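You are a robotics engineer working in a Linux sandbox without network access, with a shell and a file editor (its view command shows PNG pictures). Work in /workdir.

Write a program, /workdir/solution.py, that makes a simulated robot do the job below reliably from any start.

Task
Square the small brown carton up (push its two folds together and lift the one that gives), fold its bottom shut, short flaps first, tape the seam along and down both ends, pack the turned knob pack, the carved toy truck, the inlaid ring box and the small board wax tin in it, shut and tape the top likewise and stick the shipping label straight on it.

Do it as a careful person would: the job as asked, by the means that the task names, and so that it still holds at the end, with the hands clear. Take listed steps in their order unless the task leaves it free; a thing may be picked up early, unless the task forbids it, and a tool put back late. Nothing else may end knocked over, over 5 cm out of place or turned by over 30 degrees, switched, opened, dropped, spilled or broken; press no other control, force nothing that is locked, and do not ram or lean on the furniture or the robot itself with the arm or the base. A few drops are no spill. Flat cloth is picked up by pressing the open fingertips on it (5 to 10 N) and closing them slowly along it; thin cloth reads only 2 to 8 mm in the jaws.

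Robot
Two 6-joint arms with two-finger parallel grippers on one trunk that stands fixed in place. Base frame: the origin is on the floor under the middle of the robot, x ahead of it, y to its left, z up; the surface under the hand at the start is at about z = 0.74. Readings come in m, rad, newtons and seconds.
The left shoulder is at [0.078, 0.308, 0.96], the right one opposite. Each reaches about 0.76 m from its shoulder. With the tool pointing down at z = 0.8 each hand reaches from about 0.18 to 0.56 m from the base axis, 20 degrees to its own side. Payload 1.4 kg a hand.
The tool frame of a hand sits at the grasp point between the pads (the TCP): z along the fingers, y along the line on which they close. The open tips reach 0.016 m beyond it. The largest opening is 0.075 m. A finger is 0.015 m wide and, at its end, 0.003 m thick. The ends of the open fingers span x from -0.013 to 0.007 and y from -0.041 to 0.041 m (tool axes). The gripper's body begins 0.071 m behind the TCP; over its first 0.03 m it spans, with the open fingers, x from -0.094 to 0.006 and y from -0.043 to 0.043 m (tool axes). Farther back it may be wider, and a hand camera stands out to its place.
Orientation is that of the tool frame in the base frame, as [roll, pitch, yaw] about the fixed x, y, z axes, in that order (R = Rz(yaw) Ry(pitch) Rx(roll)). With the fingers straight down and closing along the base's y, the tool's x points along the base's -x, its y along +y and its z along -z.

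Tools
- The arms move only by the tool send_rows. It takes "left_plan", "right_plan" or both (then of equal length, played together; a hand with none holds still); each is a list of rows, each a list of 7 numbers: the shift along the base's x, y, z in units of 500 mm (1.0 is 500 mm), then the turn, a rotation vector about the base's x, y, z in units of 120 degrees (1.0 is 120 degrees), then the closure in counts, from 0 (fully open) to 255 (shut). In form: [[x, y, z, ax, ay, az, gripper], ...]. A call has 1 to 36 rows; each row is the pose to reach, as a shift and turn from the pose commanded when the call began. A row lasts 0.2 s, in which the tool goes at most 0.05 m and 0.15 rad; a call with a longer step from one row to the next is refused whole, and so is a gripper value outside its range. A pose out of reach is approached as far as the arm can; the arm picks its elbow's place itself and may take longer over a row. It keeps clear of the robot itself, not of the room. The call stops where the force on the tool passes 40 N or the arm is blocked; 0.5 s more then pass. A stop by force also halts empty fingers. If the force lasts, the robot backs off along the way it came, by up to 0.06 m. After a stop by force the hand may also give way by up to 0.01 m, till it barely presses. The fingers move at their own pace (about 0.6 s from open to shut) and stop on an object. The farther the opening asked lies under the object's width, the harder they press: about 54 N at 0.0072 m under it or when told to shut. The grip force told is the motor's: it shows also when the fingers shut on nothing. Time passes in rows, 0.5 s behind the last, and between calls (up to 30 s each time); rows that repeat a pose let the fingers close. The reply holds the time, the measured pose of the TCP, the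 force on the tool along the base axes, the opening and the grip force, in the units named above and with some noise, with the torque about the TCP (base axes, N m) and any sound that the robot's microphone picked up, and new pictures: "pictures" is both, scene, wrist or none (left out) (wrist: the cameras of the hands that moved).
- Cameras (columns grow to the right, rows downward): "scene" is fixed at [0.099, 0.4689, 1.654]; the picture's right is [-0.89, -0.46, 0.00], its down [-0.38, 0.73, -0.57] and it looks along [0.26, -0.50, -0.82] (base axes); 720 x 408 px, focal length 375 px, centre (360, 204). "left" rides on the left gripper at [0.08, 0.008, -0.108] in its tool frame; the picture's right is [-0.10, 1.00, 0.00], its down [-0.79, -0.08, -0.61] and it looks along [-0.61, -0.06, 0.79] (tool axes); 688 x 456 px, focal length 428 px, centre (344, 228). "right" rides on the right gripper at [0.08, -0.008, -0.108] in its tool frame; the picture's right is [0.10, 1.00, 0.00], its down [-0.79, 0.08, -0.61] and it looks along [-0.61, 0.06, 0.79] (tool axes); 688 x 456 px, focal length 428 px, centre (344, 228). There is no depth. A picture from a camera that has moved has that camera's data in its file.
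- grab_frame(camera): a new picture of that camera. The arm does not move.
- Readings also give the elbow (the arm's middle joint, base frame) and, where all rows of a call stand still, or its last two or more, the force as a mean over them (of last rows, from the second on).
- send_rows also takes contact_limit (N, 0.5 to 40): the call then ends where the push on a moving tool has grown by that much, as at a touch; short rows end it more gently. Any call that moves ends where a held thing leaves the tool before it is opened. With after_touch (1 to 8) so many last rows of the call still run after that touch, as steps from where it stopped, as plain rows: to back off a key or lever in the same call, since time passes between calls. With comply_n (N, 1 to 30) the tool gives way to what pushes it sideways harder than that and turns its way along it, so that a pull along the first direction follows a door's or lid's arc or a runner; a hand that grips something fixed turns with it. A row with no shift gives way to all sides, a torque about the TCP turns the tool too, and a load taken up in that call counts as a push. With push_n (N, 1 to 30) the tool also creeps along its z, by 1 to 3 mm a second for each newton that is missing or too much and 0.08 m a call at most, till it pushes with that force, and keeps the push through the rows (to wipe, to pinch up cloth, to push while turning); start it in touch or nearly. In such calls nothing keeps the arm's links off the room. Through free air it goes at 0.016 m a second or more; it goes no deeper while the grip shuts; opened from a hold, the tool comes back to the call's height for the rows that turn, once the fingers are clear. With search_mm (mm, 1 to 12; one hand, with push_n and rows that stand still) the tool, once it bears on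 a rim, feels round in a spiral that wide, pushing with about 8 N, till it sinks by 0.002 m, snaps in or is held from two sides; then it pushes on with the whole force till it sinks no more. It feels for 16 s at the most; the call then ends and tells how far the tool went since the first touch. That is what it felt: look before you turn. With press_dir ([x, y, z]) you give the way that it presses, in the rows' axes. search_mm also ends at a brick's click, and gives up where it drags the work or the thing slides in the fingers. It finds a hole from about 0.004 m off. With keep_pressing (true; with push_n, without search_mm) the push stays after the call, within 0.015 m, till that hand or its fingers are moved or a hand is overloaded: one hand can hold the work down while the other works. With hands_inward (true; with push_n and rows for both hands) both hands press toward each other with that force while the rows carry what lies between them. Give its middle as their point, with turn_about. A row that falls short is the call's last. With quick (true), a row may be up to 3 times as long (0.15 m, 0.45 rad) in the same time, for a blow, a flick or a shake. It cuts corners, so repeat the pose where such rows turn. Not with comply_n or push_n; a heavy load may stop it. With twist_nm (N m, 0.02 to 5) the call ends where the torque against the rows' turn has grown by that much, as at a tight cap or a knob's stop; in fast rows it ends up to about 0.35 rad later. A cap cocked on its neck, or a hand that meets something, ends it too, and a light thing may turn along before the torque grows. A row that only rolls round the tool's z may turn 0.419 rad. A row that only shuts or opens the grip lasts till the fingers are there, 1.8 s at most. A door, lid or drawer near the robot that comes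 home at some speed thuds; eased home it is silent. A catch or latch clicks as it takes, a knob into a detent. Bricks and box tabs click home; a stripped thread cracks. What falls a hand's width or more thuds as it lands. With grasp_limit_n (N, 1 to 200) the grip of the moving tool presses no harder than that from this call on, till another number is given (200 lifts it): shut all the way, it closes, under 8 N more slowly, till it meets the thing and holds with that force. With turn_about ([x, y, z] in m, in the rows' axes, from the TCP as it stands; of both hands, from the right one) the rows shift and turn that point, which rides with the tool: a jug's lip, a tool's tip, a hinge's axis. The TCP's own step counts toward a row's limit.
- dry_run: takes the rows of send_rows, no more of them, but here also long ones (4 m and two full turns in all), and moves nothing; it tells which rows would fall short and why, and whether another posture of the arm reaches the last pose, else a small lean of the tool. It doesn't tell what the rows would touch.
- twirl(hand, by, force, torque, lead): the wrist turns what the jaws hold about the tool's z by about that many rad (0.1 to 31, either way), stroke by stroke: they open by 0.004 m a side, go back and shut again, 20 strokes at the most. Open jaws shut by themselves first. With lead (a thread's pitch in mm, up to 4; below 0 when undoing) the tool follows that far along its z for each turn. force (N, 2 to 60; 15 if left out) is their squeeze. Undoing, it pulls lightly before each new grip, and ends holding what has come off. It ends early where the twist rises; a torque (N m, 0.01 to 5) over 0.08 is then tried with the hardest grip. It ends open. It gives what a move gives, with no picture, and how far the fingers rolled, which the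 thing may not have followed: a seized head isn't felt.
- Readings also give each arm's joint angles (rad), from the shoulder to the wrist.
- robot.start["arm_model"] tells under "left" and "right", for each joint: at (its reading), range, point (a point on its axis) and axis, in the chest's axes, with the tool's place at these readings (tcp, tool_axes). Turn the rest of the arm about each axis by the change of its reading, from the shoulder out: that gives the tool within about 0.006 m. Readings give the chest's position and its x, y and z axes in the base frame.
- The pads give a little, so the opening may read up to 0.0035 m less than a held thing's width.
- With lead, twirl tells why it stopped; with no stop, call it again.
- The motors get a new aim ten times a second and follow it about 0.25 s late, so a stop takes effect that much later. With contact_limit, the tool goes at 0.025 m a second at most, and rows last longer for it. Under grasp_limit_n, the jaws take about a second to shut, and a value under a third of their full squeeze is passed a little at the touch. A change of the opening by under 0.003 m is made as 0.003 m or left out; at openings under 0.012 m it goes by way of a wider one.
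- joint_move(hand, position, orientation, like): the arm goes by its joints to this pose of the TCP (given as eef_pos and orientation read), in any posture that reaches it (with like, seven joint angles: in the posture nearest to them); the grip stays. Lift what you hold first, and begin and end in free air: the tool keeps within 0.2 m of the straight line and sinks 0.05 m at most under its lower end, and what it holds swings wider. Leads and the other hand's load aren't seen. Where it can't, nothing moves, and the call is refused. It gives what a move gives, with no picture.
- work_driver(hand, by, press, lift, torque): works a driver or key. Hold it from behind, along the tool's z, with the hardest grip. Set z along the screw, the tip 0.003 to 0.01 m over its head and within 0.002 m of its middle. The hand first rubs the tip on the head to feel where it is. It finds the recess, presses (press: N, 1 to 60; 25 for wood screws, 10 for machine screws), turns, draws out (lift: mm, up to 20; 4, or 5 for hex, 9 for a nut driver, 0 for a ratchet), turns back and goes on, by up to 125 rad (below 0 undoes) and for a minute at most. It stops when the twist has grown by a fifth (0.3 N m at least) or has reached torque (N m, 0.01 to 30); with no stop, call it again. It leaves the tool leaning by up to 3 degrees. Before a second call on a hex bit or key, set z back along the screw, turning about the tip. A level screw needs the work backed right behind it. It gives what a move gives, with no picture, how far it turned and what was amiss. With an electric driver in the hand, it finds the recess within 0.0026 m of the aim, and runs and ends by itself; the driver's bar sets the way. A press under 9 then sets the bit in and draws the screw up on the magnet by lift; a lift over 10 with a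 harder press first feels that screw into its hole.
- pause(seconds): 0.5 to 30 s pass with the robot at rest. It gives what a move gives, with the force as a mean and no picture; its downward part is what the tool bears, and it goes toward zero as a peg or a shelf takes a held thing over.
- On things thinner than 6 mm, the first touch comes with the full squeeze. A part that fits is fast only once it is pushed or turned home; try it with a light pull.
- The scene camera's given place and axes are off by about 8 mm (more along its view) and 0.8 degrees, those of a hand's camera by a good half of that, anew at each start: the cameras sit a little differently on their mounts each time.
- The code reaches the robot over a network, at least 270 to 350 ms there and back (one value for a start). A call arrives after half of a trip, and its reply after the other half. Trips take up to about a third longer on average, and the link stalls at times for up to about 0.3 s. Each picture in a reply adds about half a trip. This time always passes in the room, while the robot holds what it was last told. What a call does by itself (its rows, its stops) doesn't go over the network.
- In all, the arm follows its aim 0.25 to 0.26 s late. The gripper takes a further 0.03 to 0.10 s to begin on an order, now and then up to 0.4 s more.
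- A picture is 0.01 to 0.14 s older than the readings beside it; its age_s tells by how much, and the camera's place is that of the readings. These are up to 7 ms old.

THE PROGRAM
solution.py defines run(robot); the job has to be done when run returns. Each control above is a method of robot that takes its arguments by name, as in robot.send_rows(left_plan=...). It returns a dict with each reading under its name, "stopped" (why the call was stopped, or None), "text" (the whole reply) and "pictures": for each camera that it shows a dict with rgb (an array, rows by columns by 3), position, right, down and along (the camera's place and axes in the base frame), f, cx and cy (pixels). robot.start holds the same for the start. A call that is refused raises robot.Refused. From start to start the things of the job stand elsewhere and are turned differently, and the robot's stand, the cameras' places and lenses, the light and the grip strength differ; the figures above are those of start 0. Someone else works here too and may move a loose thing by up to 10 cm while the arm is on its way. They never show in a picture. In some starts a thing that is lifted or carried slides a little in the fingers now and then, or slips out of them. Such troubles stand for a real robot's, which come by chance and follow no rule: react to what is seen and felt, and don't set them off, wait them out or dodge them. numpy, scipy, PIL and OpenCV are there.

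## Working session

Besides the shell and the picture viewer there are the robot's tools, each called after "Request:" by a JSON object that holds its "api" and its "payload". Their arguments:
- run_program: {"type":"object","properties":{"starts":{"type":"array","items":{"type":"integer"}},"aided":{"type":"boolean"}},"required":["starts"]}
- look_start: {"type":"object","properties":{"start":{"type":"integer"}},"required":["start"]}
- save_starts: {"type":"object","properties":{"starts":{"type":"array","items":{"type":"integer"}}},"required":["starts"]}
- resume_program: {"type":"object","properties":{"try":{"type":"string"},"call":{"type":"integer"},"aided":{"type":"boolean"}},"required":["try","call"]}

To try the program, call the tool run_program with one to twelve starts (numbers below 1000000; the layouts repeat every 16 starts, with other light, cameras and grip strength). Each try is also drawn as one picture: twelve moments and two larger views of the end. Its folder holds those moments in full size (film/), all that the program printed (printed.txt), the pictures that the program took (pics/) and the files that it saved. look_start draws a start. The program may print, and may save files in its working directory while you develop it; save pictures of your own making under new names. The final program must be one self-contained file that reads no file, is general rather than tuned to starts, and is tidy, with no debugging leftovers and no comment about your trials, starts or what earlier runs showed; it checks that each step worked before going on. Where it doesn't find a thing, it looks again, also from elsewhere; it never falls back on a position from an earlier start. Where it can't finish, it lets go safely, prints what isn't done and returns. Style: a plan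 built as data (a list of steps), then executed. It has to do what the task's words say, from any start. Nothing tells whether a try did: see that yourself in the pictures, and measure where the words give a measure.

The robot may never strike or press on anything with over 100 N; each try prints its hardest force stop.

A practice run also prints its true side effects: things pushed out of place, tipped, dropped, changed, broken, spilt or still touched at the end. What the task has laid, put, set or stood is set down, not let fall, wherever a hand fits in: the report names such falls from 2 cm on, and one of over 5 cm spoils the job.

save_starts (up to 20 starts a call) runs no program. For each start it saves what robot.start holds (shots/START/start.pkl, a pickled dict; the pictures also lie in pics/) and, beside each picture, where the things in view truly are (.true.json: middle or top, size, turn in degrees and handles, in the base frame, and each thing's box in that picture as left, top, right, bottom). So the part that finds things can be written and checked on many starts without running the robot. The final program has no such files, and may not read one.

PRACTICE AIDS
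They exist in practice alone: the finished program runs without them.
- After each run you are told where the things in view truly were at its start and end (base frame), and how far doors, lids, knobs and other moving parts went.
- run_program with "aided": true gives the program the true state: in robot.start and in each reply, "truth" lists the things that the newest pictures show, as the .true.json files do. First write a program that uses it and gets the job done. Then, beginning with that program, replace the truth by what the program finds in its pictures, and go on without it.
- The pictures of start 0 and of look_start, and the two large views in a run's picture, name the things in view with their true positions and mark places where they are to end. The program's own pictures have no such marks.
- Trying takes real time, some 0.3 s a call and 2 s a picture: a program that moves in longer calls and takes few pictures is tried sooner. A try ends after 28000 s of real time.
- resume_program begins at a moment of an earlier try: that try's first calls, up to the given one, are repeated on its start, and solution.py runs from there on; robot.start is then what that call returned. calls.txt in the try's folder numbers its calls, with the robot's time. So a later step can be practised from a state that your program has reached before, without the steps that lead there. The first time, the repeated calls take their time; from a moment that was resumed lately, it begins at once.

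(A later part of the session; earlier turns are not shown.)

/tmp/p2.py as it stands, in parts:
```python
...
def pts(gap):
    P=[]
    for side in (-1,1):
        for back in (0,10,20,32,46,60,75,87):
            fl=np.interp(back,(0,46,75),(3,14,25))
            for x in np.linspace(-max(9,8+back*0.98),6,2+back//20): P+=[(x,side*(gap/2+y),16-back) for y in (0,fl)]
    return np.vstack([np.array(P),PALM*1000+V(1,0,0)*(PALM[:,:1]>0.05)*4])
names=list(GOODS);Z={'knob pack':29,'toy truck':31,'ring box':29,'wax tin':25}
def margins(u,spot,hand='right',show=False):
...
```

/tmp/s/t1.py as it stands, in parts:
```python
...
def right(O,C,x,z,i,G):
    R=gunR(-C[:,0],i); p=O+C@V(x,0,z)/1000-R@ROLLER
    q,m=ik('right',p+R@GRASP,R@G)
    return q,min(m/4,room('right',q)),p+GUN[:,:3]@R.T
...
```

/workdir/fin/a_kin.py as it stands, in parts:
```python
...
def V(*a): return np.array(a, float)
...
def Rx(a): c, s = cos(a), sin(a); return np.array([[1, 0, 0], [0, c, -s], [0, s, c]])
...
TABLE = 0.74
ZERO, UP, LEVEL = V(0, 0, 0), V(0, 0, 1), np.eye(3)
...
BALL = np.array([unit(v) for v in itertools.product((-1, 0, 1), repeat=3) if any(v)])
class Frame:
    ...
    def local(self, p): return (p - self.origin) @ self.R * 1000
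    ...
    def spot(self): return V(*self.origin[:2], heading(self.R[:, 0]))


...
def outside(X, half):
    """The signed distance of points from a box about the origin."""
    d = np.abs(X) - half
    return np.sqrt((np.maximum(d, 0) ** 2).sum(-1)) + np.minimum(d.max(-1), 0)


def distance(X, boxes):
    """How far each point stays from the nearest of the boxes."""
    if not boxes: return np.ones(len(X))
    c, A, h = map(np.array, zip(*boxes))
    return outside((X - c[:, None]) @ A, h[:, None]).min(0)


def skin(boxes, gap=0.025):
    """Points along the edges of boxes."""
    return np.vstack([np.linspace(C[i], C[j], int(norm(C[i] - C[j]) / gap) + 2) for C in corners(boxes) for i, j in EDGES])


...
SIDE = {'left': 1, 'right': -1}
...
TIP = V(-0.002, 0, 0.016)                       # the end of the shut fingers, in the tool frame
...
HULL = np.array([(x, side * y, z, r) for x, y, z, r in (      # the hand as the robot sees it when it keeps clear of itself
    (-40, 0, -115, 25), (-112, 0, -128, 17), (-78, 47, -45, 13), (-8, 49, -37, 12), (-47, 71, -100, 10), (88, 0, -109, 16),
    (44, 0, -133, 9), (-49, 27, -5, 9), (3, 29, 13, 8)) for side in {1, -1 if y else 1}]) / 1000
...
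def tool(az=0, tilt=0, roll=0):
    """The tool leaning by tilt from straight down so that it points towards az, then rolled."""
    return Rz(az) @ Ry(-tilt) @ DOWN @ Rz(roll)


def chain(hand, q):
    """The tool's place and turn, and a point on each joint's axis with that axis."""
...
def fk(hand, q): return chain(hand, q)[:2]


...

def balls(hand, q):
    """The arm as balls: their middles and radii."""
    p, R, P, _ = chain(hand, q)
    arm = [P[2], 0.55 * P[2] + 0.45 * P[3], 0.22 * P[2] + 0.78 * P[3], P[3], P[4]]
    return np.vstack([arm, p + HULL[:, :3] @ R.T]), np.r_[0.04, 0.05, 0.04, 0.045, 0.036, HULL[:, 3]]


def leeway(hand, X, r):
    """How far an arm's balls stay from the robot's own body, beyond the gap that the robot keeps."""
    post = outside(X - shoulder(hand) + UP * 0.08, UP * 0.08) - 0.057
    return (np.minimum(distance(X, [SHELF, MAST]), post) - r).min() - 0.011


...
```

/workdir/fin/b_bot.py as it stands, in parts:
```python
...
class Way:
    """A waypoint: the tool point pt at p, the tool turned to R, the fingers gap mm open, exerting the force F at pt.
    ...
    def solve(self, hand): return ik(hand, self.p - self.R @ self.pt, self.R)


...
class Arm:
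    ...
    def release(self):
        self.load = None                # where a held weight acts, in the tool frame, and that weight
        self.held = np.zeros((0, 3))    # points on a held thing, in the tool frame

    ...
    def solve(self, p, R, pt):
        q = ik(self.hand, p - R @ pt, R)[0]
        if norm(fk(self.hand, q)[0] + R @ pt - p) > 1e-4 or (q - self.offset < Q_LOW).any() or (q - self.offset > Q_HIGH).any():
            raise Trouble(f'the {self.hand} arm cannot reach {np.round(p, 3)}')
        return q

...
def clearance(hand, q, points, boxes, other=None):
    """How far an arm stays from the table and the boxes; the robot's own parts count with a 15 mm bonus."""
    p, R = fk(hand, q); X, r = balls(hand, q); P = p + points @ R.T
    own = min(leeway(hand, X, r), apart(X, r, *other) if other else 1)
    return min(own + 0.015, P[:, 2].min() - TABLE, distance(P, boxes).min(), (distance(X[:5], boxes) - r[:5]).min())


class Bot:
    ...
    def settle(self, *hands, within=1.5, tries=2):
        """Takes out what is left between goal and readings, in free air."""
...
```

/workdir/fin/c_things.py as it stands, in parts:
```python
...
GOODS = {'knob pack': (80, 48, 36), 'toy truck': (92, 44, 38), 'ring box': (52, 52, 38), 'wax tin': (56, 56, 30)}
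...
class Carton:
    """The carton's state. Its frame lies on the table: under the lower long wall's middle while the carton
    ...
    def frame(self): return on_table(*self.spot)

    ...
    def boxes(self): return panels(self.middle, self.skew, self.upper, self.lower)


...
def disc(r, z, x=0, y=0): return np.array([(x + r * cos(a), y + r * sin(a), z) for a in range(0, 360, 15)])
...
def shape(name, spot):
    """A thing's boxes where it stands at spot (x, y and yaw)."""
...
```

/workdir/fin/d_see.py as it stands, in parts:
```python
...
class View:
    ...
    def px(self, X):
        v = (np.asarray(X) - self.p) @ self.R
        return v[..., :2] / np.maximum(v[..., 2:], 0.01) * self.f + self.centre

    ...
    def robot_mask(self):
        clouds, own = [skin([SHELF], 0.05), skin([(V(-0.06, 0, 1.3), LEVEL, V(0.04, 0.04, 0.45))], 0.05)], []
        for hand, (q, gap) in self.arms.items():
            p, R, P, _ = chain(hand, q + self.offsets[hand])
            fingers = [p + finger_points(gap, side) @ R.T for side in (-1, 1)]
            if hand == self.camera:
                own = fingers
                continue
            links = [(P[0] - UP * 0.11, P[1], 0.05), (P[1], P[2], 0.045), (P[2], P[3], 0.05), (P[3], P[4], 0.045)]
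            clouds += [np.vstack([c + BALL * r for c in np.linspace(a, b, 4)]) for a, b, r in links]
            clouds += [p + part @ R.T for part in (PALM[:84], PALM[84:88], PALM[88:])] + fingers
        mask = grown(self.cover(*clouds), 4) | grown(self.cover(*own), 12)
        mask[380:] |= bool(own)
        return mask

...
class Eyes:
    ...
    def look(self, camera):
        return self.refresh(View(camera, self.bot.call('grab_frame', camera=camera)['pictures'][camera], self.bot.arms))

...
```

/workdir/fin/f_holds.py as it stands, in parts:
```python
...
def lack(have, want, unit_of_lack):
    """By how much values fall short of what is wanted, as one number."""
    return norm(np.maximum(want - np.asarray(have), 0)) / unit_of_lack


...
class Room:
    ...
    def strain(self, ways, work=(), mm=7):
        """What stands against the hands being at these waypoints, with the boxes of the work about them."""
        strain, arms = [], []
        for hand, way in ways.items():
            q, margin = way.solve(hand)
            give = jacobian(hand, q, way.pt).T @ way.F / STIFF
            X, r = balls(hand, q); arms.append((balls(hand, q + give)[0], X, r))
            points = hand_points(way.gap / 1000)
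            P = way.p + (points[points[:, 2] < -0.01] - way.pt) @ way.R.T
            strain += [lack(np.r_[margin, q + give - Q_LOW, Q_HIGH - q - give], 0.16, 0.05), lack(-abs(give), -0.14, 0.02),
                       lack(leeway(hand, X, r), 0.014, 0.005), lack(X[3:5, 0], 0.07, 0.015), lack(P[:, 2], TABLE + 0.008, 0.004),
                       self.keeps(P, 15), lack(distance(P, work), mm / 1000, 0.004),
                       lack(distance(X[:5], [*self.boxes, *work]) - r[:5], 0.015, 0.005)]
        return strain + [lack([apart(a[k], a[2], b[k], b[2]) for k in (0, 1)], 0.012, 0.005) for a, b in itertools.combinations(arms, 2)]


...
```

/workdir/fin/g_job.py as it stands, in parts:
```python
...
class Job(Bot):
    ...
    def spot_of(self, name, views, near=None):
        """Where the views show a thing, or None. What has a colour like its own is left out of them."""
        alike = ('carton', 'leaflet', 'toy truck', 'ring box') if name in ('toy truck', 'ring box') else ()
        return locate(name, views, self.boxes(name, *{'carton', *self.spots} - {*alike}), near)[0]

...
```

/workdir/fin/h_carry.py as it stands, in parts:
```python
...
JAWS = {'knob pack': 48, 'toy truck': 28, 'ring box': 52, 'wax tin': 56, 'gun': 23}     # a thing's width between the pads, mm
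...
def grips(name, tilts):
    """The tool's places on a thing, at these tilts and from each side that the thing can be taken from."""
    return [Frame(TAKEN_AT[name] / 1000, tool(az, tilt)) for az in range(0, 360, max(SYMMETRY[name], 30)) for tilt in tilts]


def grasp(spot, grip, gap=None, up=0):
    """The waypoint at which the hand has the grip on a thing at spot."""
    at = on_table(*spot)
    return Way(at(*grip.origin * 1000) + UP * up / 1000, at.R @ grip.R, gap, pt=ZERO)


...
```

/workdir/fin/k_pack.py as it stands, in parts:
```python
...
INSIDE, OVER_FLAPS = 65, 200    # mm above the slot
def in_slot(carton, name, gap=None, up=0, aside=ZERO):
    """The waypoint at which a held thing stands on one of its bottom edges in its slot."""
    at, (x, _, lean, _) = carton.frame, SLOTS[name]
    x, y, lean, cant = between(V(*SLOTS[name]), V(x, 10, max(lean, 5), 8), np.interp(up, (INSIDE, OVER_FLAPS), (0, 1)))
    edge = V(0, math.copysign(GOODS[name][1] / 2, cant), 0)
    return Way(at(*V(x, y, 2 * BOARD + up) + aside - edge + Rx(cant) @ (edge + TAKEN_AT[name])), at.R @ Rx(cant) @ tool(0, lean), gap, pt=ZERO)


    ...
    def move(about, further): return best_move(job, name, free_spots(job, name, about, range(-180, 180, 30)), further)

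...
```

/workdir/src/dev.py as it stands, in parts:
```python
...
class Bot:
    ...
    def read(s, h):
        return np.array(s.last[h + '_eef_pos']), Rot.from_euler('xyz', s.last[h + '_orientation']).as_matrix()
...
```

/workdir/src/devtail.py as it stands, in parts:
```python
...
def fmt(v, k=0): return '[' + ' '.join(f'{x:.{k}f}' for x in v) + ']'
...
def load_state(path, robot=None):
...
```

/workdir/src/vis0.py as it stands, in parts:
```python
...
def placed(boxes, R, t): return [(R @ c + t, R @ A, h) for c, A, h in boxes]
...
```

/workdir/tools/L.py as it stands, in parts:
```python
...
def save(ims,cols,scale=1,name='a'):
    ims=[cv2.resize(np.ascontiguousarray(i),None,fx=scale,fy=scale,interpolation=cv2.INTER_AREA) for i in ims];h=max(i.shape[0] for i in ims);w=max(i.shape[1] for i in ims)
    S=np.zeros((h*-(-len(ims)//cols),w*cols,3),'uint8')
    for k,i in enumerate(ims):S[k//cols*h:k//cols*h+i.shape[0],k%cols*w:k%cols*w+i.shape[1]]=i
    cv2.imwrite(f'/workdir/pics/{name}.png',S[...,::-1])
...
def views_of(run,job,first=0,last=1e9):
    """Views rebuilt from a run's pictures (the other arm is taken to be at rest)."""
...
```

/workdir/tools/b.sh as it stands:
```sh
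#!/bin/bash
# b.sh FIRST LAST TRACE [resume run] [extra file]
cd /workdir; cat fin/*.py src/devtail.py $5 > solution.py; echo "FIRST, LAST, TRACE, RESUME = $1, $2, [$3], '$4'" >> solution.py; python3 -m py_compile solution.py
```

Request:
{"api": "resume_program", "payload": {"try": "085_start0", "call": 519, "aided": true}}

```text
start 0: the program ran to its end; ended at 1644 s after 228 calls; force stops 0; side effects: none; picture: runs/088_start0/film.png
truly, at the start (base frame, m): small brown carton middle [0.506, -0.221, 0.742], turned -89.0 degrees; turned knob pack middle [0.447, 0.208, 0.758], turned -175.0 degrees; small brown carton inside top [0.461, -0.222, 0.818], turned -89.0 degrees; carved toy truck middle [0.492, 0.017, 0.759], turned 97.0 degrees; inlaid ring box middle [0.363, -0.055, 0.759], turned -13.0 degrees; small board wax tin middle [0.323, 0.085, 0.755], turned -37.0 degrees; shipping label middle [0.594, 0.043, 0.815], turned -102.0 degrees; small brown carton left bottom flap middle [0.42, -0.188, 0.748], turned to 0.0 degrees (shut 90.0, open 0.0); small brown carton front bottom flap middle [0.417, -0.223, 0.742], turned to 0.0 degrees (shut 90.0, open 0.0); small brown carton left wall middle [0.505, -0.186, 0.748], turned to 2.0 degrees (shut 90.0, open 0.0); small brown carton back bottom flap middle [0.42, -0.373, 0.751], turned to 0.0 degrees (shut 90.0, open 0.0); small brown carton back wall middle [0.509, -0.371, 0.751], turned to 178.0 degrees (shut 90.0, open 0.0); small brown carton left top flap middle [0.59, -0.184, 0.748], turned to 0.0 degrees (shut 90.0, open 0.0); small brown carton front top flap middle [0.595, -0.219, 0.742], turned to 0.0 degrees (shut 90.0, open 0.0); small brown carton back top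 flap middle [0.598, -0.369, 0.751], turned to 0.0 degrees (shut 90.0, open 0.0); label feeder middle [0.619, 0.038, 0.777], turned -102.0 degrees
truly, at the end (base frame, m): small brown carton middle [0.491, -0.034, 0.792], turned -42.0 degrees; turned knob pack middle [0.445, -0.053, 0.764], turned -37.0 degrees; carved toy truck middle [0.399, -0.109, 0.764], turned -35.0 degrees; inlaid ring box middle [0.451, -0.164, 0.766], turned -131.0 degrees; small board wax tin middle [0.509, -0.105, 0.762], turned -133.0 degrees; shipping label middle [0.594, 0.043, 0.815], turned -102.0 degrees; small brown carton back top flap middle [0.39, -0.148, 0.881], turned to 0.8 degrees (shut 90.0, open 0.0); small brown carton right top flap middle [0.525, -0.166, 0.877], turned to -1.5 degrees (shut 90.0, open 0.0); small brown carton back wall middle [0.389, -0.148, 0.793], turned to 90.1 degrees (shut 90.0, open 0.0); small brown carton left top flap middle [0.357, -0.017, 0.877], turned to 1.3 degrees (shut 90.0, open 0.0); small brown carton front top flap middle [0.494, -0.03, 0.881], turned to -6.7 degrees (shut 90.0, open 0.0); small brown carton right wall middle [0.524, -0.165, 0.792], turned to 89.9 degrees (shut 90.0, open 0.0); small brown carton back bottom flap middle [0.414, -0.12, 0.742], turned to 89.9 degrees (shut 90.0, open 0.0); small brown carton left wall middle [0.357, -0.017, 0.792], turned to 89.9 degrees (shut 90.0, open 0.0); small brown carton right bottom flap middle [0.495, -0.14, 0.746], turned to 89.8 degrees (shut 90.0, open 0.0); small brown carton front bottom flap middle [0.466, -0.062, 0.742], turned to 90.1 degrees (shut 90.0, open 0.0)
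truly, parts that move: small brown carton left bottom flap turns from 90 (shut) to 0 (open) degrees: 0 at the start, 0 to 89.9 on the way, 89.8 at the end; small brown carton front bottom flap turns from 90 (shut) to 0 (open) degrees: 0 at the start, 0 to 90.3 on the way, 90.1 at the end; small brown carton left wall turns from 90 (shut) to 0 (open) degrees: 2 at the start, 2 to 89.9 on the way, 89.9 at the end; small brown carton back bottom flap turns from 90 (shut) to 0 (open) degrees: 0 at the start, 0 to 90.1 on the way, 89.9 at the end; small brown carton back wall turns from 90 (shut) to 0 (open) degrees: 178 at the start, 90.1 to 178 on the way, 90.1 at the end; small brown carton left top flap turns from 90 (shut) to 0 (open) degrees: 0 at the start, 0 to 1.5 on the way, 1.3 at the end; small brown carton front top flap turns from 90 (shut) to 0 (open) degrees: 0 at the start, -9.9 to 0 on the way, -6.7 at the end; small brown carton back top flap turns from 90 (shut) to 0 (open) degrees: 0 at the start, 0 to 0.8 on the way, 0.8 at the end
  knob pack #519 4.9 left tilt0 [445 213 -172] [437 160 -150]
  ring box #519 0.0 left tilt0 [337 180 -101] [337 220 -101]
  wax tin #536 0.1 left tilt30 [325 87 -156] [417 120 -201]
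  knob pack by_right 50.0
  knob pack #551 1.5 left tilt0 [445 213 -172] [297 120 -150]
  knob pack direct 50.0
  knob pack #565 0.2 right tilt10 [297 120 -150] [317 -220 150]
  knob pack #574 0.2 right tilt10 [300 124 -150] [317 -220 150]
  knob pack #576 11.3 right tilt30 [327 80 -150] [317 -220 -90]
  #586 NOTE stopped in row 4 (right hand): the held thing left the tool; the commanded pose is now the []
  knob pack #592 0.2 right tilt20 [327 -223 -87] [337 -220 -60]
  knob pack miss [2 3 2]
  see #629 [432 -88 -37] 0.92 n3 sk90 [1 4 0 3] err[2 7 2]1
13 knob pack #629 t0 cpu14 
  toy truck #629 0.5 left tilt40 [557 200 98] [277 40 90]
  toy truck by_right 50.0
  toy truck #629 0.5 left tilt40 [557 200 98] [277 40 90]
  toy truck direct 0.0
  toy truck miss [9 15 14]
  toy truck miss [9 15 15]
  toy truck miss [5 9 9]
  see #682 [443 -86 -40] 0.83 n3 sk90 [3 2 -5 5] err[2 7 2]1
14 toy truck #682 t0 cpu4 
  ring box by_right 0.1
  ring box direct 0.1
  #690 NOTE stopped in row 5 (right hand): the held thing left the tool; the commanded pose is now the []
  ring box miss [2 7 14]
  ring box miss [3 11 13]
  ring box miss [3 8 14]
  ring box miss [2 9 14]
  see #726 [446 -85 -41] 0.83 n3 sk90 [3 -1 -2 6] err[1 6 1]1
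15 ring box #726 t0 cpu1 
  wax tin by_right 4.0
  wax tin direct 4.0
  wax tin miss [1 2 4]
  see #747 [444 -85 -41] 0.80 n3 sk90 [3 -1 -3 6] err[-2 7 2]1
16 wax tin #747 t0 cpu1
```

View /workdir/runs/088_start0/film.png

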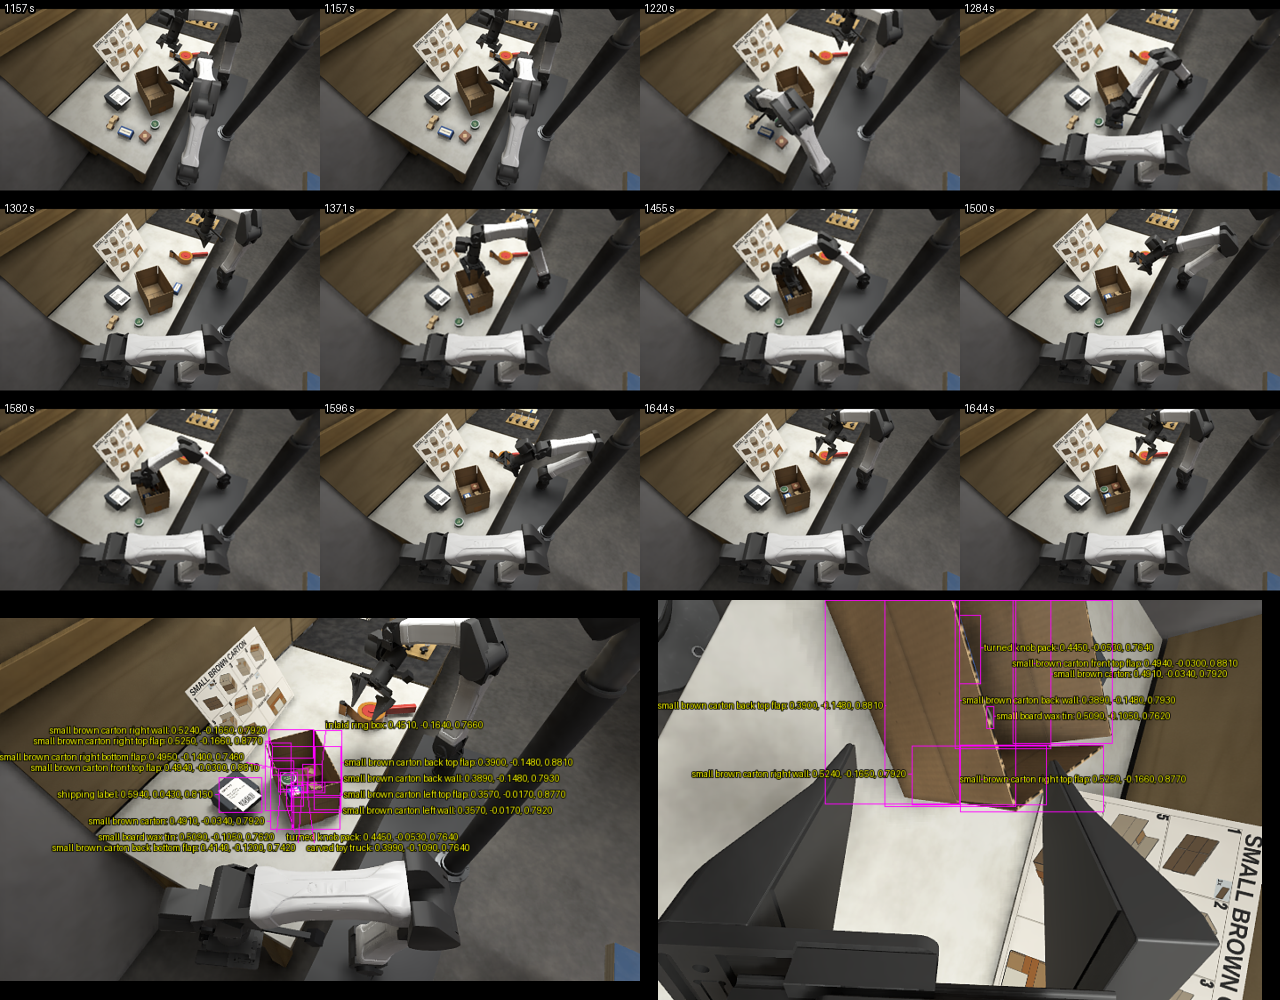

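```bash
cd /workdir; sed -n '566,592p;686,700p' runs/088_start0/calls.txt | cut -c1-170; ls runs/088_start0/ runs/088_start0/pics/*.png | tr '\n' ' ' | sed 's#runs/088_start0/pics/##g'
```

```text
566 1252.8 s send_rows
567 1258.7 s send_rows
568 1259.1 s grab_frame
569 1261.0 s send_rows
570 1262.2 s send_rows
571 1263.5 s send_rows
572 1265.4 s send_rows
573 1266.8 s send_rows
574 1268.6 s send_rows
575 1270.6 s send_rows
576 1271.0 s grab_frame
577 1278.0 s send_rows
578 1278.3 s grab_frame
579 1280.0 s send_rows
580 1281.2 s send_rows
581 1282.5 s send_rows
582 1284.3 s send_rows
583 1286.2 s send_rows
584 1288.0 s send_rows
585 1295.0 s send_rows
586 1297.1 s send_rows
587 1301.6 s send_rows
588 1302.0 s grab_frame
589 1304.3 s send_rows
590 1304.7 s grab_frame
591 1308.7 s send_rows
592 1309.1 s grab_frame
686 1509.5 s send_rows
687 1510.8 s send_rows
688 1512.8 s send_rows
689 1514.6 s send_rows
690 1516.9 s send_rows
691 1518.8 s send_rows
692 1520.0 s send_rows
693 1521.7 s send_rows
694 1522.1 s grab_frame
695 1524.1 s send_rows
696 1525.4 s send_rows
697 1526.6 s send_rows
698 1528.5 s send_rows
699 1530.3 s send_rows
700 1532.1 s send_rows
582_scene.png 585_left.png 601_left.png 617_left.png 632_right.png 640_right.png 642_right.png 653_scene.png 655_right.png 657_right.png 659_right.png 674_right.png 692_right.png 694_right.png 695_scene.png 698_left.png 713_right.png 746_right.png 748_right.png 749_scene.png 751_right.png 761_right.png 791_right.png 793_right.png 794_scene.png 796_right.png 812_right.png 814_right.png 815_scene.png  runs/088_start0/: calls.txt film film.png pics printed.txt s14.pkl s15.pkl s16.pkl s17.pkl solution.py 
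```

```bash
cd /workdir; python3 - <<'E'
exec(open('/workdir/tools/L.py').read())
save([cv2.imread(f'runs/088_start0/pics/{n}.png')[...,::-1] for n in ('632_right','640_right','642_right','751_right','761_right','793_right')],3,0.6)
E
```

```text
(no output)
```

View /workdir/pics/a.png

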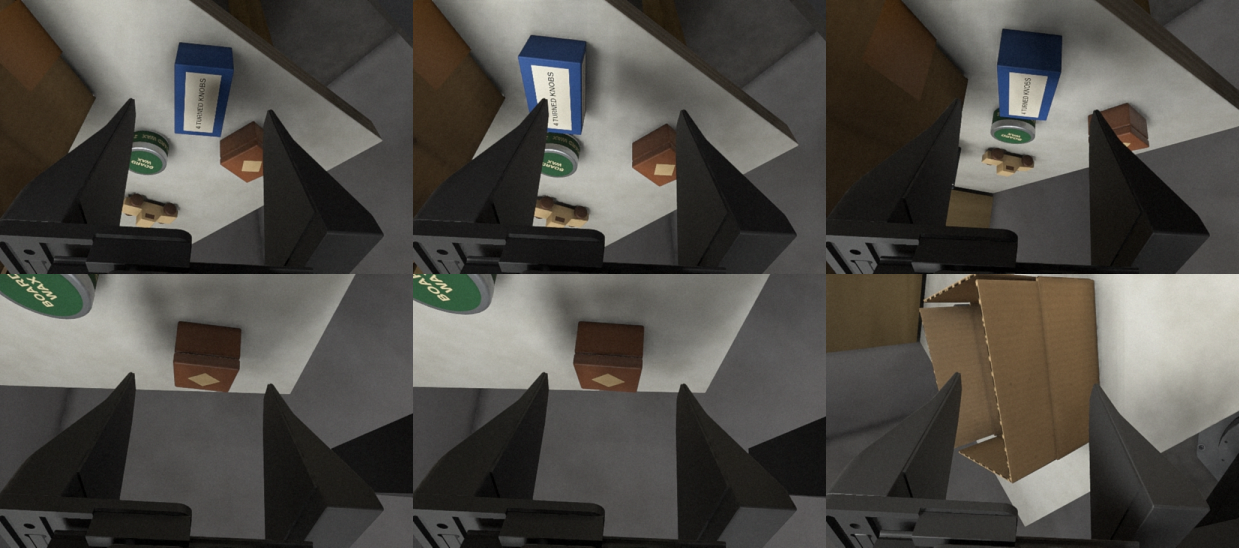

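```bash
cd /workdir; cat > /tmp/e1.py <<'E'
def lower_in(job, name, hand):
    arm = job.arms[hand]
    def way(*step): return in_slot(job.carton, name, *step)
    def tell():
        job.eyes.look(hand); job.eyes.look('scene')
        T = job.T; t = [v for k, v in T.items() if name in k][0]; at = job.carton.frame
        print('   thing', fmt(at.local(V(*t['centre']))), t['yaw'], t.get('tilt'), 'carton', fmt(at.local(V(*T['carton']['centre']))), T['carton']['yaw'])
    job.settle(hand); tell()
    job.move({hand: way(None, INSIDE)}, step=12, hold=1); job.settle(hand); tell()
    job.trace = True
    for up in (45, 30, 20, 10, 2): job.move({hand: way(None, up)}, step=7, hold=1)
    job.trace = False; print(fmt(job.carton.frame.local(way(None, 2).p + way(None, 2).R @ TIP))); tell()
    arm.release()
    job.move({hand: way(JAWS[name] + 9, 0)}, hold=3); tell()
    job.move({hand: [way(None, INSIDE), way(None, OVER_FLAPS)]}, step=14)
E
tools/b.sh 14 15 "" 088_start0 /tmp/e1.py
```

```text
(no output)
```

Request:
{"api": "resume_program", "payload": {"try": "088_start0", "call": 629, "aided": true}}

```text
start 0: the program ran to its end; ended at 1546 s after 91 calls; force stops 1, the hardest at 40 N; side effects: gp knobs on the floor; gp knobs was dropped, not set down; inlaid ring box was let fall 3 cm into its place; picture: runs/089_start0/film.png
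truly, at the start (base frame, m): small brown carton middle [0.506, -0.221, 0.742], turned -89.0 degrees; turned knob pack middle [0.447, 0.208, 0.758], turned -175.0 degrees; small brown carton inside top [0.461, -0.222, 0.818], turned -89.0 degrees; carved toy truck middle [0.492, 0.017, 0.759], turned 97.0 degrees; inlaid ring box middle [0.363, -0.055, 0.759], turned -13.0 degrees; small board wax tin middle [0.323, 0.085, 0.755], turned -37.0 degrees; shipping label middle [0.594, 0.043, 0.815], turned -102.0 degrees; small brown carton left bottom flap middle [0.42, -0.188, 0.748], turned to 0.0 degrees (shut 90.0, open 0.0); small brown carton front bottom flap middle [0.417, -0.223, 0.742], turned to 0.0 degrees (shut 90.0, open 0.0); small brown carton left wall middle [0.505, -0.186, 0.748], turned to 2.0 degrees (shut 90.0, open 0.0); small brown carton back bottom flap middle [0.42, -0.373, 0.751], turned to 0.0 degrees (shut 90.0, open 0.0); small brown carton back wall middle [0.509, -0.371, 0.751], turned to 178.0 degrees (shut 90.0, open 0.0); small brown carton left top flap middle [0.59, -0.184, 0.748], turned to 0.0 degrees (shut 90.0, open 0.0); small brown carton front top flap middle [0.595, -0.219, 0.742], turned to 0.0 degrees (shut 90.0, open 0.0); small brown carton back top flap middle [0.598, -0.369, 0.751], turned to 0.0 degrees (shut 90.0, open 0.0); label feeder middle [0.619, 0.038, 0.777], turned -102.0 degrees
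truly, at the end (base frame, m): small brown carton middle [0.493, -0.031, 0.793], turned -40.0 degrees; carved toy truck middle [0.401, -0.109, 0.764], turned -35.0 degrees; inlaid ring box middle [0.468, -0.156, 0.766], turned -138.0 degrees; small board wax tin middle [0.416, 0.116, 0.755], turned -82.0 degrees; shipping label middle [0.594, 0.043, 0.815], turned -102.0 degrees; small brown carton back top flap middle [0.396, -0.149, 0.881], turned to 0.8 degrees (shut 90.0, open 0.0); small brown carton back wall middle [0.395, -0.149, 0.792], turned to 90.1 degrees (shut 90.0, open 0.0); small brown carton right top flap middle [0.531, -0.162, 0.877], turned to -1.5 degrees (shut 90.0, open 0.0); small brown carton left top flap middle [0.359, -0.02, 0.877], turned to 1.3 degrees (shut 90.0, open 0.0); small brown carton back bottom flap middle [0.42, -0.12, 0.742], turned to 89.9 degrees (shut 90.0, open 0.0); small brown carton right wall middle [0.531, -0.162, 0.792], turned to 89.9 degrees (shut 90.0, open 0.0); small brown carton front top flap middle [0.496, -0.028, 0.881], turned to -6.7 degrees (shut 90.0, open 0.0); small brown carton left wall middle [0.358, -0.019, 0.792], turned to 89.9 degrees (shut 90.0, open 0.0); small brown carton right bottom flap middle [0.501, -0.137, 0.746], turned to 89.9 degrees (shut 90.0, open 0.0); small brown carton front bottom flap middle [0.469, -0.06, 0.742], turned to 90.2 degrees (shut 90.0, open 0.0); red tape gun middle [0.363, -0.561, 0.769], turned 34.0 degrees
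truly, parts that move: small brown carton left bottom flap turns from 90 (shut) to 0 (open) degrees: 0 at the start, 0 to 89.9 on the way, 89.9 at the end; small brown carton front bottom flap turns from 90 (shut) to 0 (open) degrees: 0 at the start, 0 to 90.3 on the way, 90.2 at the end; small brown carton left wall turns from 90 (shut) to 0 (open) degrees: 2 at the start, 2 to 89.9 on the way, 89.9 at the end; small brown carton back bottom flap turns from 90 (shut) to 0 (open) degrees: 0 at the start, 0 to 90.1 on the way, 89.9 at the end; small brown carton back wall turns from 90 (shut) to 0 (open) degrees: 178 at the start, 90.1 to 178 on the way, 90.1 at the end; small brown carton left top flap turns from 90 (shut) to 0 (open) degrees: 0 at the start, 0 to 1.5 on the way, 1.3 at the end; small brown carton front top flap turns from 90 (shut) to 0 (open) degrees: 0 at the start, -7.4 to 0 on the way, -6.7 at the end; small brown carton back top flap turns from 90 (shut) to 0 (open) degrees: 0 at the start, 0 to 0.8 on the way, 0.8 at the end
  toy truck #629 0.5 left tilt40 [557 200 98] [277 40 90]
  toy truck by_right 50.0
  toy truck #629 0.5 left tilt40 [557 200 98] [277 40 90]
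  toy truck direct 0.0
   thing [-12 -0 241] -39.0 19 carton [-1 73 52] -38.0
   thing [-10 -28 106] -37.0 9 carton [-1 73 52] -38.0
#664 r[-18 -26 75] F[0 -1 0] g29 ft=-4 lW=90 c[475 -29 792]-38/90
#665 r[-16 -22 65] F[-1 -1 -2] g29 ft=-6 lW=90 c[475 -29 793]-38/90
#666 r[-12 -16 60] F[-1 -2 -3] g29 ft=-6 lW=90 rt=-2 c[476 -29 794]-38/88
#667 r[-18 -26 39] F[-0 -1 -0] g29 ft=-7 lW=90 c[492 -31 792]-39/90
#668 r[-18 -26 31] F[-0 -1 -1] g29 ft=-7 lW=90 c[492 -30 792]-39/90
[-17 -27 27]
   thing [-13 -31 30] -37.0 9 carton [13 83 52] -39.0
   thing [-12 -33 24] -36.0 4 carton [13 83 52] -39.0
  see #679 [450 -87 -39] 0.83 n3 sk90 [3 3 -5 6] err[2 7 2]0
14 toy truck #679 t0 cpu4 
  ring box by_right 0.1
  ring box direct 0.1
  #685 NOTE stopped in row 5 (right hand): the force on the tool passed its limit at 40 N (the reading []
   thing [56 -1 231] -130.0 7 carton [-2 70 52] -39.0
   thing [57 -37 103] -130.0 21 carton [-2 70 52] -39.0
#705 r[67 -28 91] F[0 -0 -0] g51 ft=-7 lW=90 c[492 -31 792]-39/90
#706 r[68 -28 77] F[0 -0 -0] g51 ft=-7 lW=90 rt=-2 c[493 -31 792]-40/90
#707 r[68 -27 67] F[0 -0 -0] g51 
#708 r[69 -22 64] F[1 -0 -1] g51 ft=-7 lW=90 rt=-2 c[494 -30 792]-40/89
#709 r[71 -18 62] F[1 -1 -2] g51 ft=-7 lW=90 rt=-3 c[494 -30 792]-40/89
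[78 -33 35]
   thing [61 -26 57] -130.0 18 carton [-1 72 52] -40.0
   thing [60 -35 29] -136.0 2 carton [-1 72 52] -40.0
  see #720 [450 -86 -39] 0.82 n3 sk90 [3 -1 -3 6] err[1 7 1]1
15 ring box #720 t0 cpu2
```

```bash
cd /workdir; cat > /tmp/v.py <<'E'
exec(open('/workdir/tools/L.py').read())
job=load_state('/workdir/runs/089_start0/s16.pkl');vs=views_of('089_start0',job);ims=[]
print([v.camera[0] for v in vs])
for a,b in zip(vs,vs[1:]):
    if a.camera=='right' and b.camera=='scene':
        q=a.arms['right'][0]+job.right.offset;p,R,P,ax=chain('right',q)
        if norm(p[:2]-job.carton.spot[:2])>0.12 or p[2]>0.9: continue
        c=b.px(P[4]);k=5;x0,y0=(c-[45,35]).astype(int);im=cv2.resize(b.rgb[y0:y0+90,x0:x0+90],None,fx=k,fy=k,interpolation=cv2.INTER_CUBIC);im=(255*(im/255)**0.55).astype('uint8')
        def U(X): return tuple(map(int,(b.px(X)-[x0,y0]+.5)*k))
        for X,r in zip(*balls('right',q)): cv2.circle(im,U(X),int(r*b.f/norm(X-b.p)*k),(0,255,0))
        for d in range(-60,81,20): cv2.circle(im,U(P[4]+ax[4]*d/1000),2,(255,0,0) if d<0 else (255,255,0),-1)
        ims.append(im)
print(len(ims));save([ims[i] for i in (1,3,4)],3)
E
python3 /tmp/v.py
```

```text
['s', 'l', 'r', 'r', 's', 'r', 's', 'r', 's', 'r', 's', 'r', 'r', 's', 'r', 'r', 'r', 's', 'r', 's', 'r', 's', 'r', 's', 'r', 'r', 's']
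6
```

View /workdir/pics/a.png

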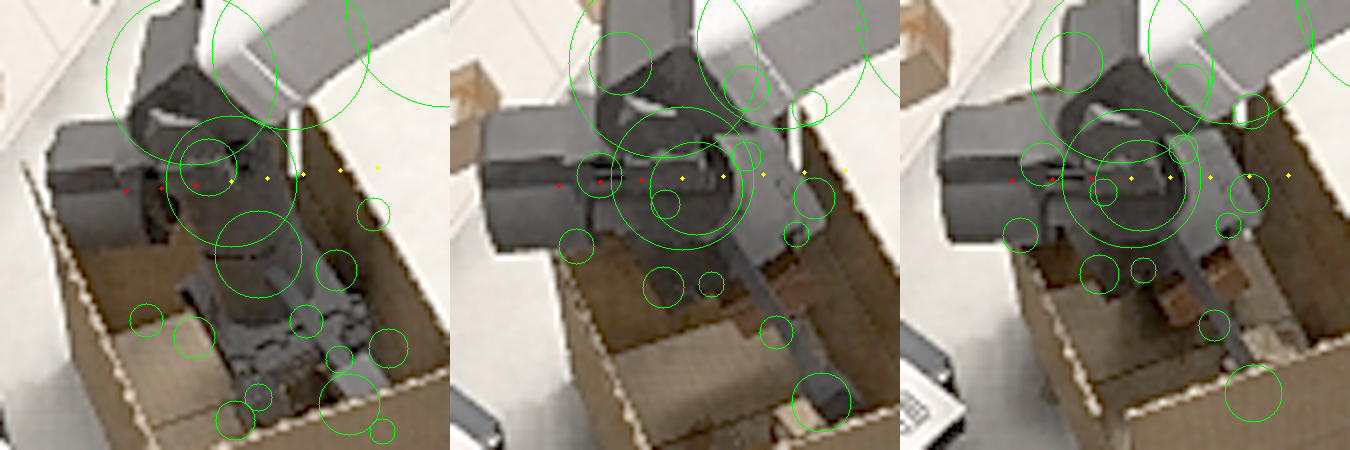

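View /workdir/runs/089_start0/film.png

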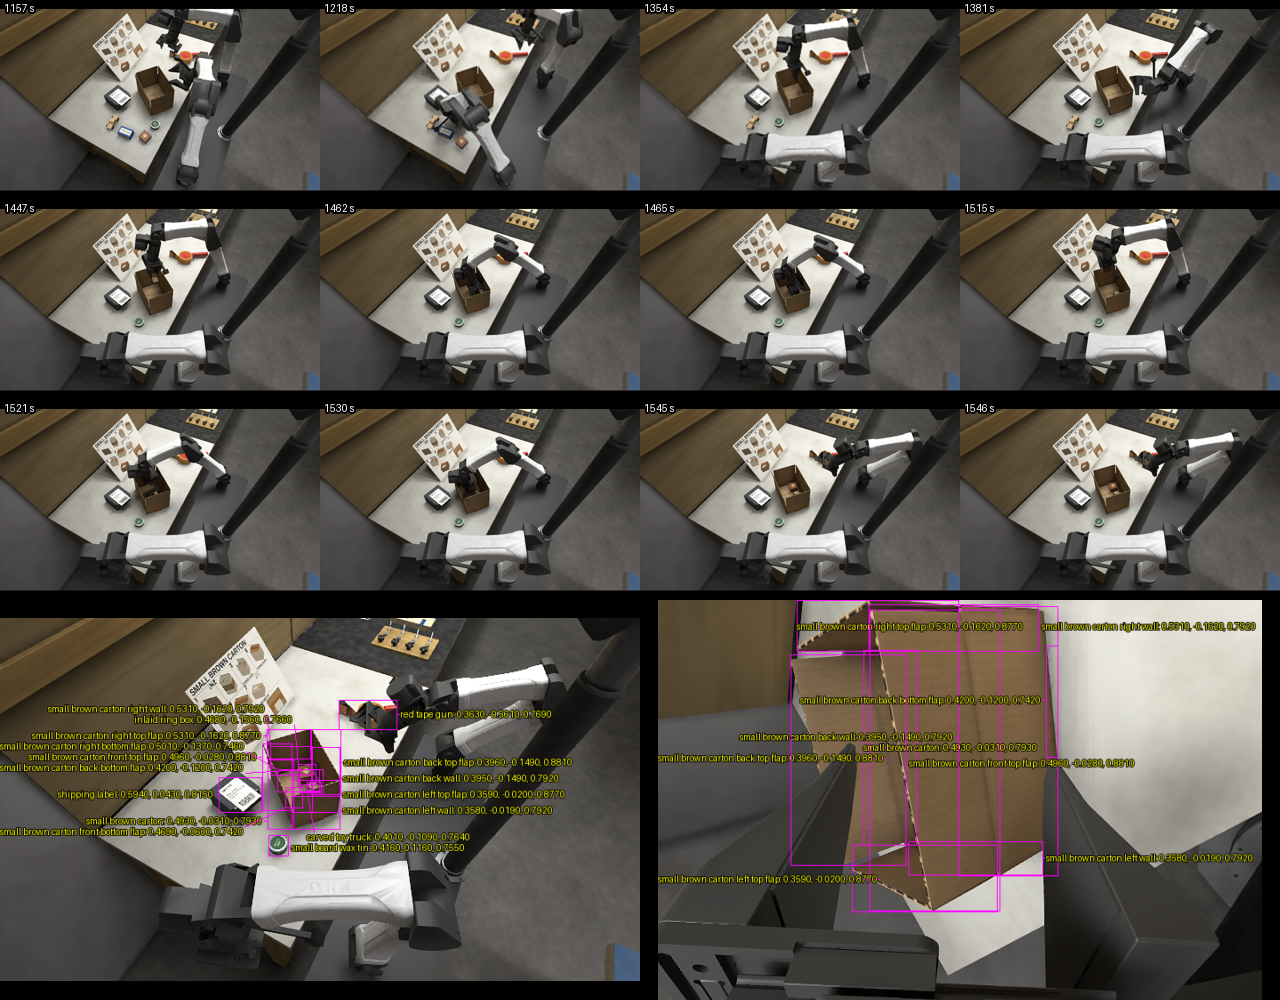

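```bash
cd /workdir; python3 - <<'E'
s=open('fin/a_kin.py').read()
a=s.index('def balls(hand, q)');b=s.index('def leeway')
s=s[:a]+'''def links(hand, q):
    """The arm without its hand as balls: their middles and radii. The last is the motor that juts out of the wrist."""
    _, _, P, axes = chain(hand, q)
    middles = [P[2], 0.55 * P[2] + 0.45 * P[3], 0.22 * P[2] + 0.78 * P[3], P[3], P[4], P[4] + SIDE[hand] * axes[4] * 0.07]
    return np.array(middles), V(0.04, 0.05, 0.04, 0.045, 0.036, 0.038)


def balls(hand, q):
    """Arm and hand as the balls that the robot keeps clear of itself."""
    (p, R), (X, r) = fk(hand, q), links(hand, q)
    return np.vstack([X[:5], p + HULL[:, :3] @ R.T]), np.r_[r[:5], HULL[:, 3]]


def arm_room(hand, q, boxes):
    """How far each of an arm's links stays from the boxes."""
    X, r = links(hand, q)
    return distance(X, boxes) - r


'''+s[b:]
open('fin/a_kin.py','w').write(s)
s=open('fin/b_bot.py').read().replace("(distance(X[:5], boxes) - r[:5]).min())","arm_room(hand, q, boxes).min())");open('fin/b_bot.py','w').write(s)
s=open('fin/f_holds.py').read().replace("lack(distance(X[:5], [*self.boxes, *work]) - r[:5], 0.015, 0.005)","lack(arm_room(hand, q, [*self.boxes, *work]), 0.015, 0.005)");open('fin/f_holds.py','w').write(s)
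s=open('fin/d_see.py').read().replace("""            links = [(P[0] - UP * 0.11, P[1], 0.05), (P[1], P[2], 0.045), (P[2], P[3], 0.05), (P[3], P[4], 0.045)]
            clouds += [np.vstack([c + BALL * r for c in np.linspace(a, b, 4)]) for a, b, r in links]""","""            motor = links(hand, q + self.offsets[hand])[0][-1]
            limbs = [(P[0] - UP * 0.11, P[1], 0.05), (P[1], P[2], 0.045), (P[2], P[3], 0.05), (P[3], P[4], 0.045), (P[4], motor, 0.04)]
            clouds += [np.vstack([c + BALL * r for c in np.linspace(a, b, 4)]) for a, b, r in limbs]""");open('fin/d_see.py','w').write(s)
s=open('/tmp/p1.py').read()
s=s[:s.index('names=list')]+'''
Z={'knob pack':33,'toy truck':35,'ring box':35,'wax tin':28};AL={'knob pack':25,'toy truck':5,'ring box':10,'wax tin':2}
PTS={n:pts(JAWS[n]+9) for n in GOODS};CC={n:np.vstack([disc(28,0),disc(28,30)])[::2] if n=='wax tin' else skin(shape(n,ZERO),0.02)*1000-UP*TABLE*1000 for n in GOODS}
CS=[Carton(s,False,90,lower=[90]*4) for s in ((.44,-.098,-40),(.416,-.15,-40))];CB=[c.boxes() for c in CS]
def margins(u,names,hands,show=False):
    out={};placed=[]
    for n,hand,(x,y,pitch,cant,al) in zip(names,hands,u.reshape(4,5)):
        L,W,H=GOODS[n];T=Rx(cant);s=np.sign(cant)
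        o=V(x,y-s*W/2,7)+T@V(0,s*W/2,0);R=T@tool(0,pitch);p=o+T@V(al,0,Z[n])
        P=p+PTS[n]@R.T;C=CC[n];C=np.vstack([o+C@T.T,V(x,y,7)+C]);low=P[P[:,2]<185]
        out[n]=dict(xp=110-low[:,0].max(),xm=110+low[:,0].min(),yp=75-low[:,1].max(),ym=75+low[:,1].min(),wall=min(110-abs(C[:,0]).max(),75-abs(C[:,1]).max())+3)
        for m,(c,h) in placed:
            out[n]['f '+m[:4]]=outside(P-c,h).min()+3;out[n]['t '+m[:4]]=outside(C-c,h).min()+3
        out[n]['arm']=min(arm_room(hand,Way(c.frame(*p),c.frame.R@R,pt=ZERO).solve(hand)[0],b).min() for c,b in zip(CS,CB))*1000+3
        out[n]['q']=min(Way(c.frame(*p)+UP*.05,c.frame.R@R,pt=ZERO).solve(hand)[1] for c in CS[:2 if hand=='right' else 1])*80
        placed.append((n,(V(x,y,7+H/2),V(L,W,H)/2)))
    if show:
        for n,v in zip(names,u.reshape(4,5)): print('  ',n,fmt(v),' '.join(f'{k}={a:.0f}' for k,a in out[n].items() if a<8))
    return np.array([a for o in out.values() for a in o.values()])
K,Tr,Rb,W=GOODS;res=[]
S=dict(Bp=(-22,44,-12,22,0),Bm=(-12,-22,-4,0,0),Ap=(66,42,36,20,0),Am=(62,-26,34,-5,0))
jobs=[(names,order) for names in itertools.permutations(GOODS) for order in (('Bp','Bm','Ap','Am'),) if ({names[0],names[2]}!={K,Tr} and {names[1],names[3]}!={K,Tr})]
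for names,order in jobs[int(sys.argv[1])::2]:
    u0=np.ravel([S[o] for o in order]).astype(float)+.1;hands=['right']*4
    f=least_squares(lambda u:np.r_[np.exp(-np.maximum(margins(u,names,hands),-20)/5)*8,u[3::5]/40,np.maximum(abs(u[4::5])-[AL[n] for n in names],0)],u0,max_nfev=25);res.append((f.cost,names,f.x))
for c,names,x in sorted(res,key=lambda r:r[0])[:2]: print(round(c));margins(x,names,hands,True)
'''
open('/tmp/p2.py','w').write(s)
E
export OMP_NUM_THREADS=1; python3 /tmp/p2.py 0 > /tmp/o1.txt & python3 /tmp/p2.py 1; wait; cat /tmp/o1.txt
```

```text
26
   wax tin [-11 38 -4 22 3] xm=7 arm=8
   toy truck [-8 -21 -0 1 6] xm=6 arm=8
   knob pack [63 47 44 23 15] yp=8 wall=7
   ring box [69 -21 34 -5 -8] ym=5 f knob=6 arm=7
31
   knob pack [-12 41 -2 22 11] 
   toy truck [-7 -15 -0 3 5] xm=7
   wax tin [69 43 40 22 1] yp=5 wall=7
   ring box [71 -25 33 -6 -10] ym=4 f wax =5 arm=6
31
   wax tin [-18 40 -6 22 3] xm=5 arm=6
   knob pack [-6 -17 9 -1 26] ym=6 f wax =7 t wax =8
   toy truck [61 50 42 22 5] wall=6 t wax =8
   ring box [65 -17 32 -3 -6] ym=7 f toy =8
33
   toy truck [-13 50 -5 22 5] wall=6
   ring box [-13 -10 -1 2 10] xm=7 ym=6 f toy =6 arm=8
   wax tin [74 42 40 21 -2] yp=6 wall=8
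   knob pack [62 -24 32 -5 -4] ym=5 f wax =5 arm=7
```

```bash
cd /workdir; python3 - <<'E'
s=open('/tmp/p2.py').read()
a=s.index('jobs=[');b=s.index('for names,order in jobs')
s=s[:a]+"jobs=[(tuple(GOODS),('Bp','Bm','Ap','Am')),(tuple(GOODS),('Bp','Bm','Am','Ap'))]\n"+s[b:].replace('max_nfev=25','max_nfev=60')
open('/tmp/p3.py','w').write(s)
E
export OMP_NUM_THREADS=1; python3 /tmp/p3.py 0 > /tmp/o1.txt & python3 /tmp/p3.py 1; wait; cat /tmp/o1.txt
```

```text
152
   knob pack [-17 39 -6 20 5] xm=8 arm=6
   toy truck [-16 -17 -0 1 12] xm=5
   ring box [63 -31 29 -9 -10] ym=2 arm=3
   wax tin [64 37 34 14 -3] yp=2 f ring=-2
61
   knob pack [-18 42 -7 22 4] xm=6 arm=7
   toy truck [-13 -19 -2 1 6] xm=5 arm=7
   ring box [67 47 38 23 -1] yp=6 wall=5
   wax tin [66 -19 33 -3 -3] xp=7 ym=3 t toy =7 f ring=1 arm=5
```

```bash
cd /workdir; sed -n '680,698p' runs/089_start0/calls.txt | tr '\n' ';'; cat > /tmp/v.py <<'E'
exec(open('/workdir/tools/L.py').read())
job=load_state('/workdir/runs/088_start0/s15.pkl');print(job.spots['ring box'])
for r,a,b in (('088_start0',751,761),('089_start0',750,775)):
    for v in views_of(r,job,a,b):
        if v.camera=='right':
            s=job.spot_of('ring box',[v],job.spots['ring box']);q=v.arms['right'][0]
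            if s is not None: print(r,fmt(s*[1000,1000,1]),fmt(np.degrees(q)))
way=grasp(V(.337,.217,-102),grips('ring box',[38])[2]);print([ (fmt(np.degrees(grasp(V(.337,.217,-102),g).solve('right')[0]))) for g in grips('ring box',[38])])
E
python3 /tmp/v.py
```

```text
680 1483.9 s send_rows;681 1484.3 s grab_frame;682 1486.2 s send_rows;683 1487.4 s send_rows;684 1488.7 s send_rows;685 1490.5 s send_rows;686 1491.9 s send_rows;687 1493.5 s send_rows;688 1495.2 s send_rows;689 1495.5 s grab_frame;690 1497.4 s send_rows;691 1498.6 s send_rows;692 1499.8 s send_rows;693 1501.7 s send_rows;694 1503.7 s send_rows;695 1505.6 s send_rows;696 1511.9 s send_rows;697 1513.2 s send_rows;698 1514.5 s send_rows;[   0.337         0.22       -100.76901373]
088_start0 [339 230 -101] [55 41 90 17 77 -16]
088_start0 [346 236 -96] [56 43 87 18 77 -15]
089_start0 [340 231 -12] [57 43 87 17 77 -15]
['[63 88 14 116 99 168]', '[68 86 14 73 127 78]', '[60 60 68 15 79 -15]', '[56 86 14 96 55 -118]']
```

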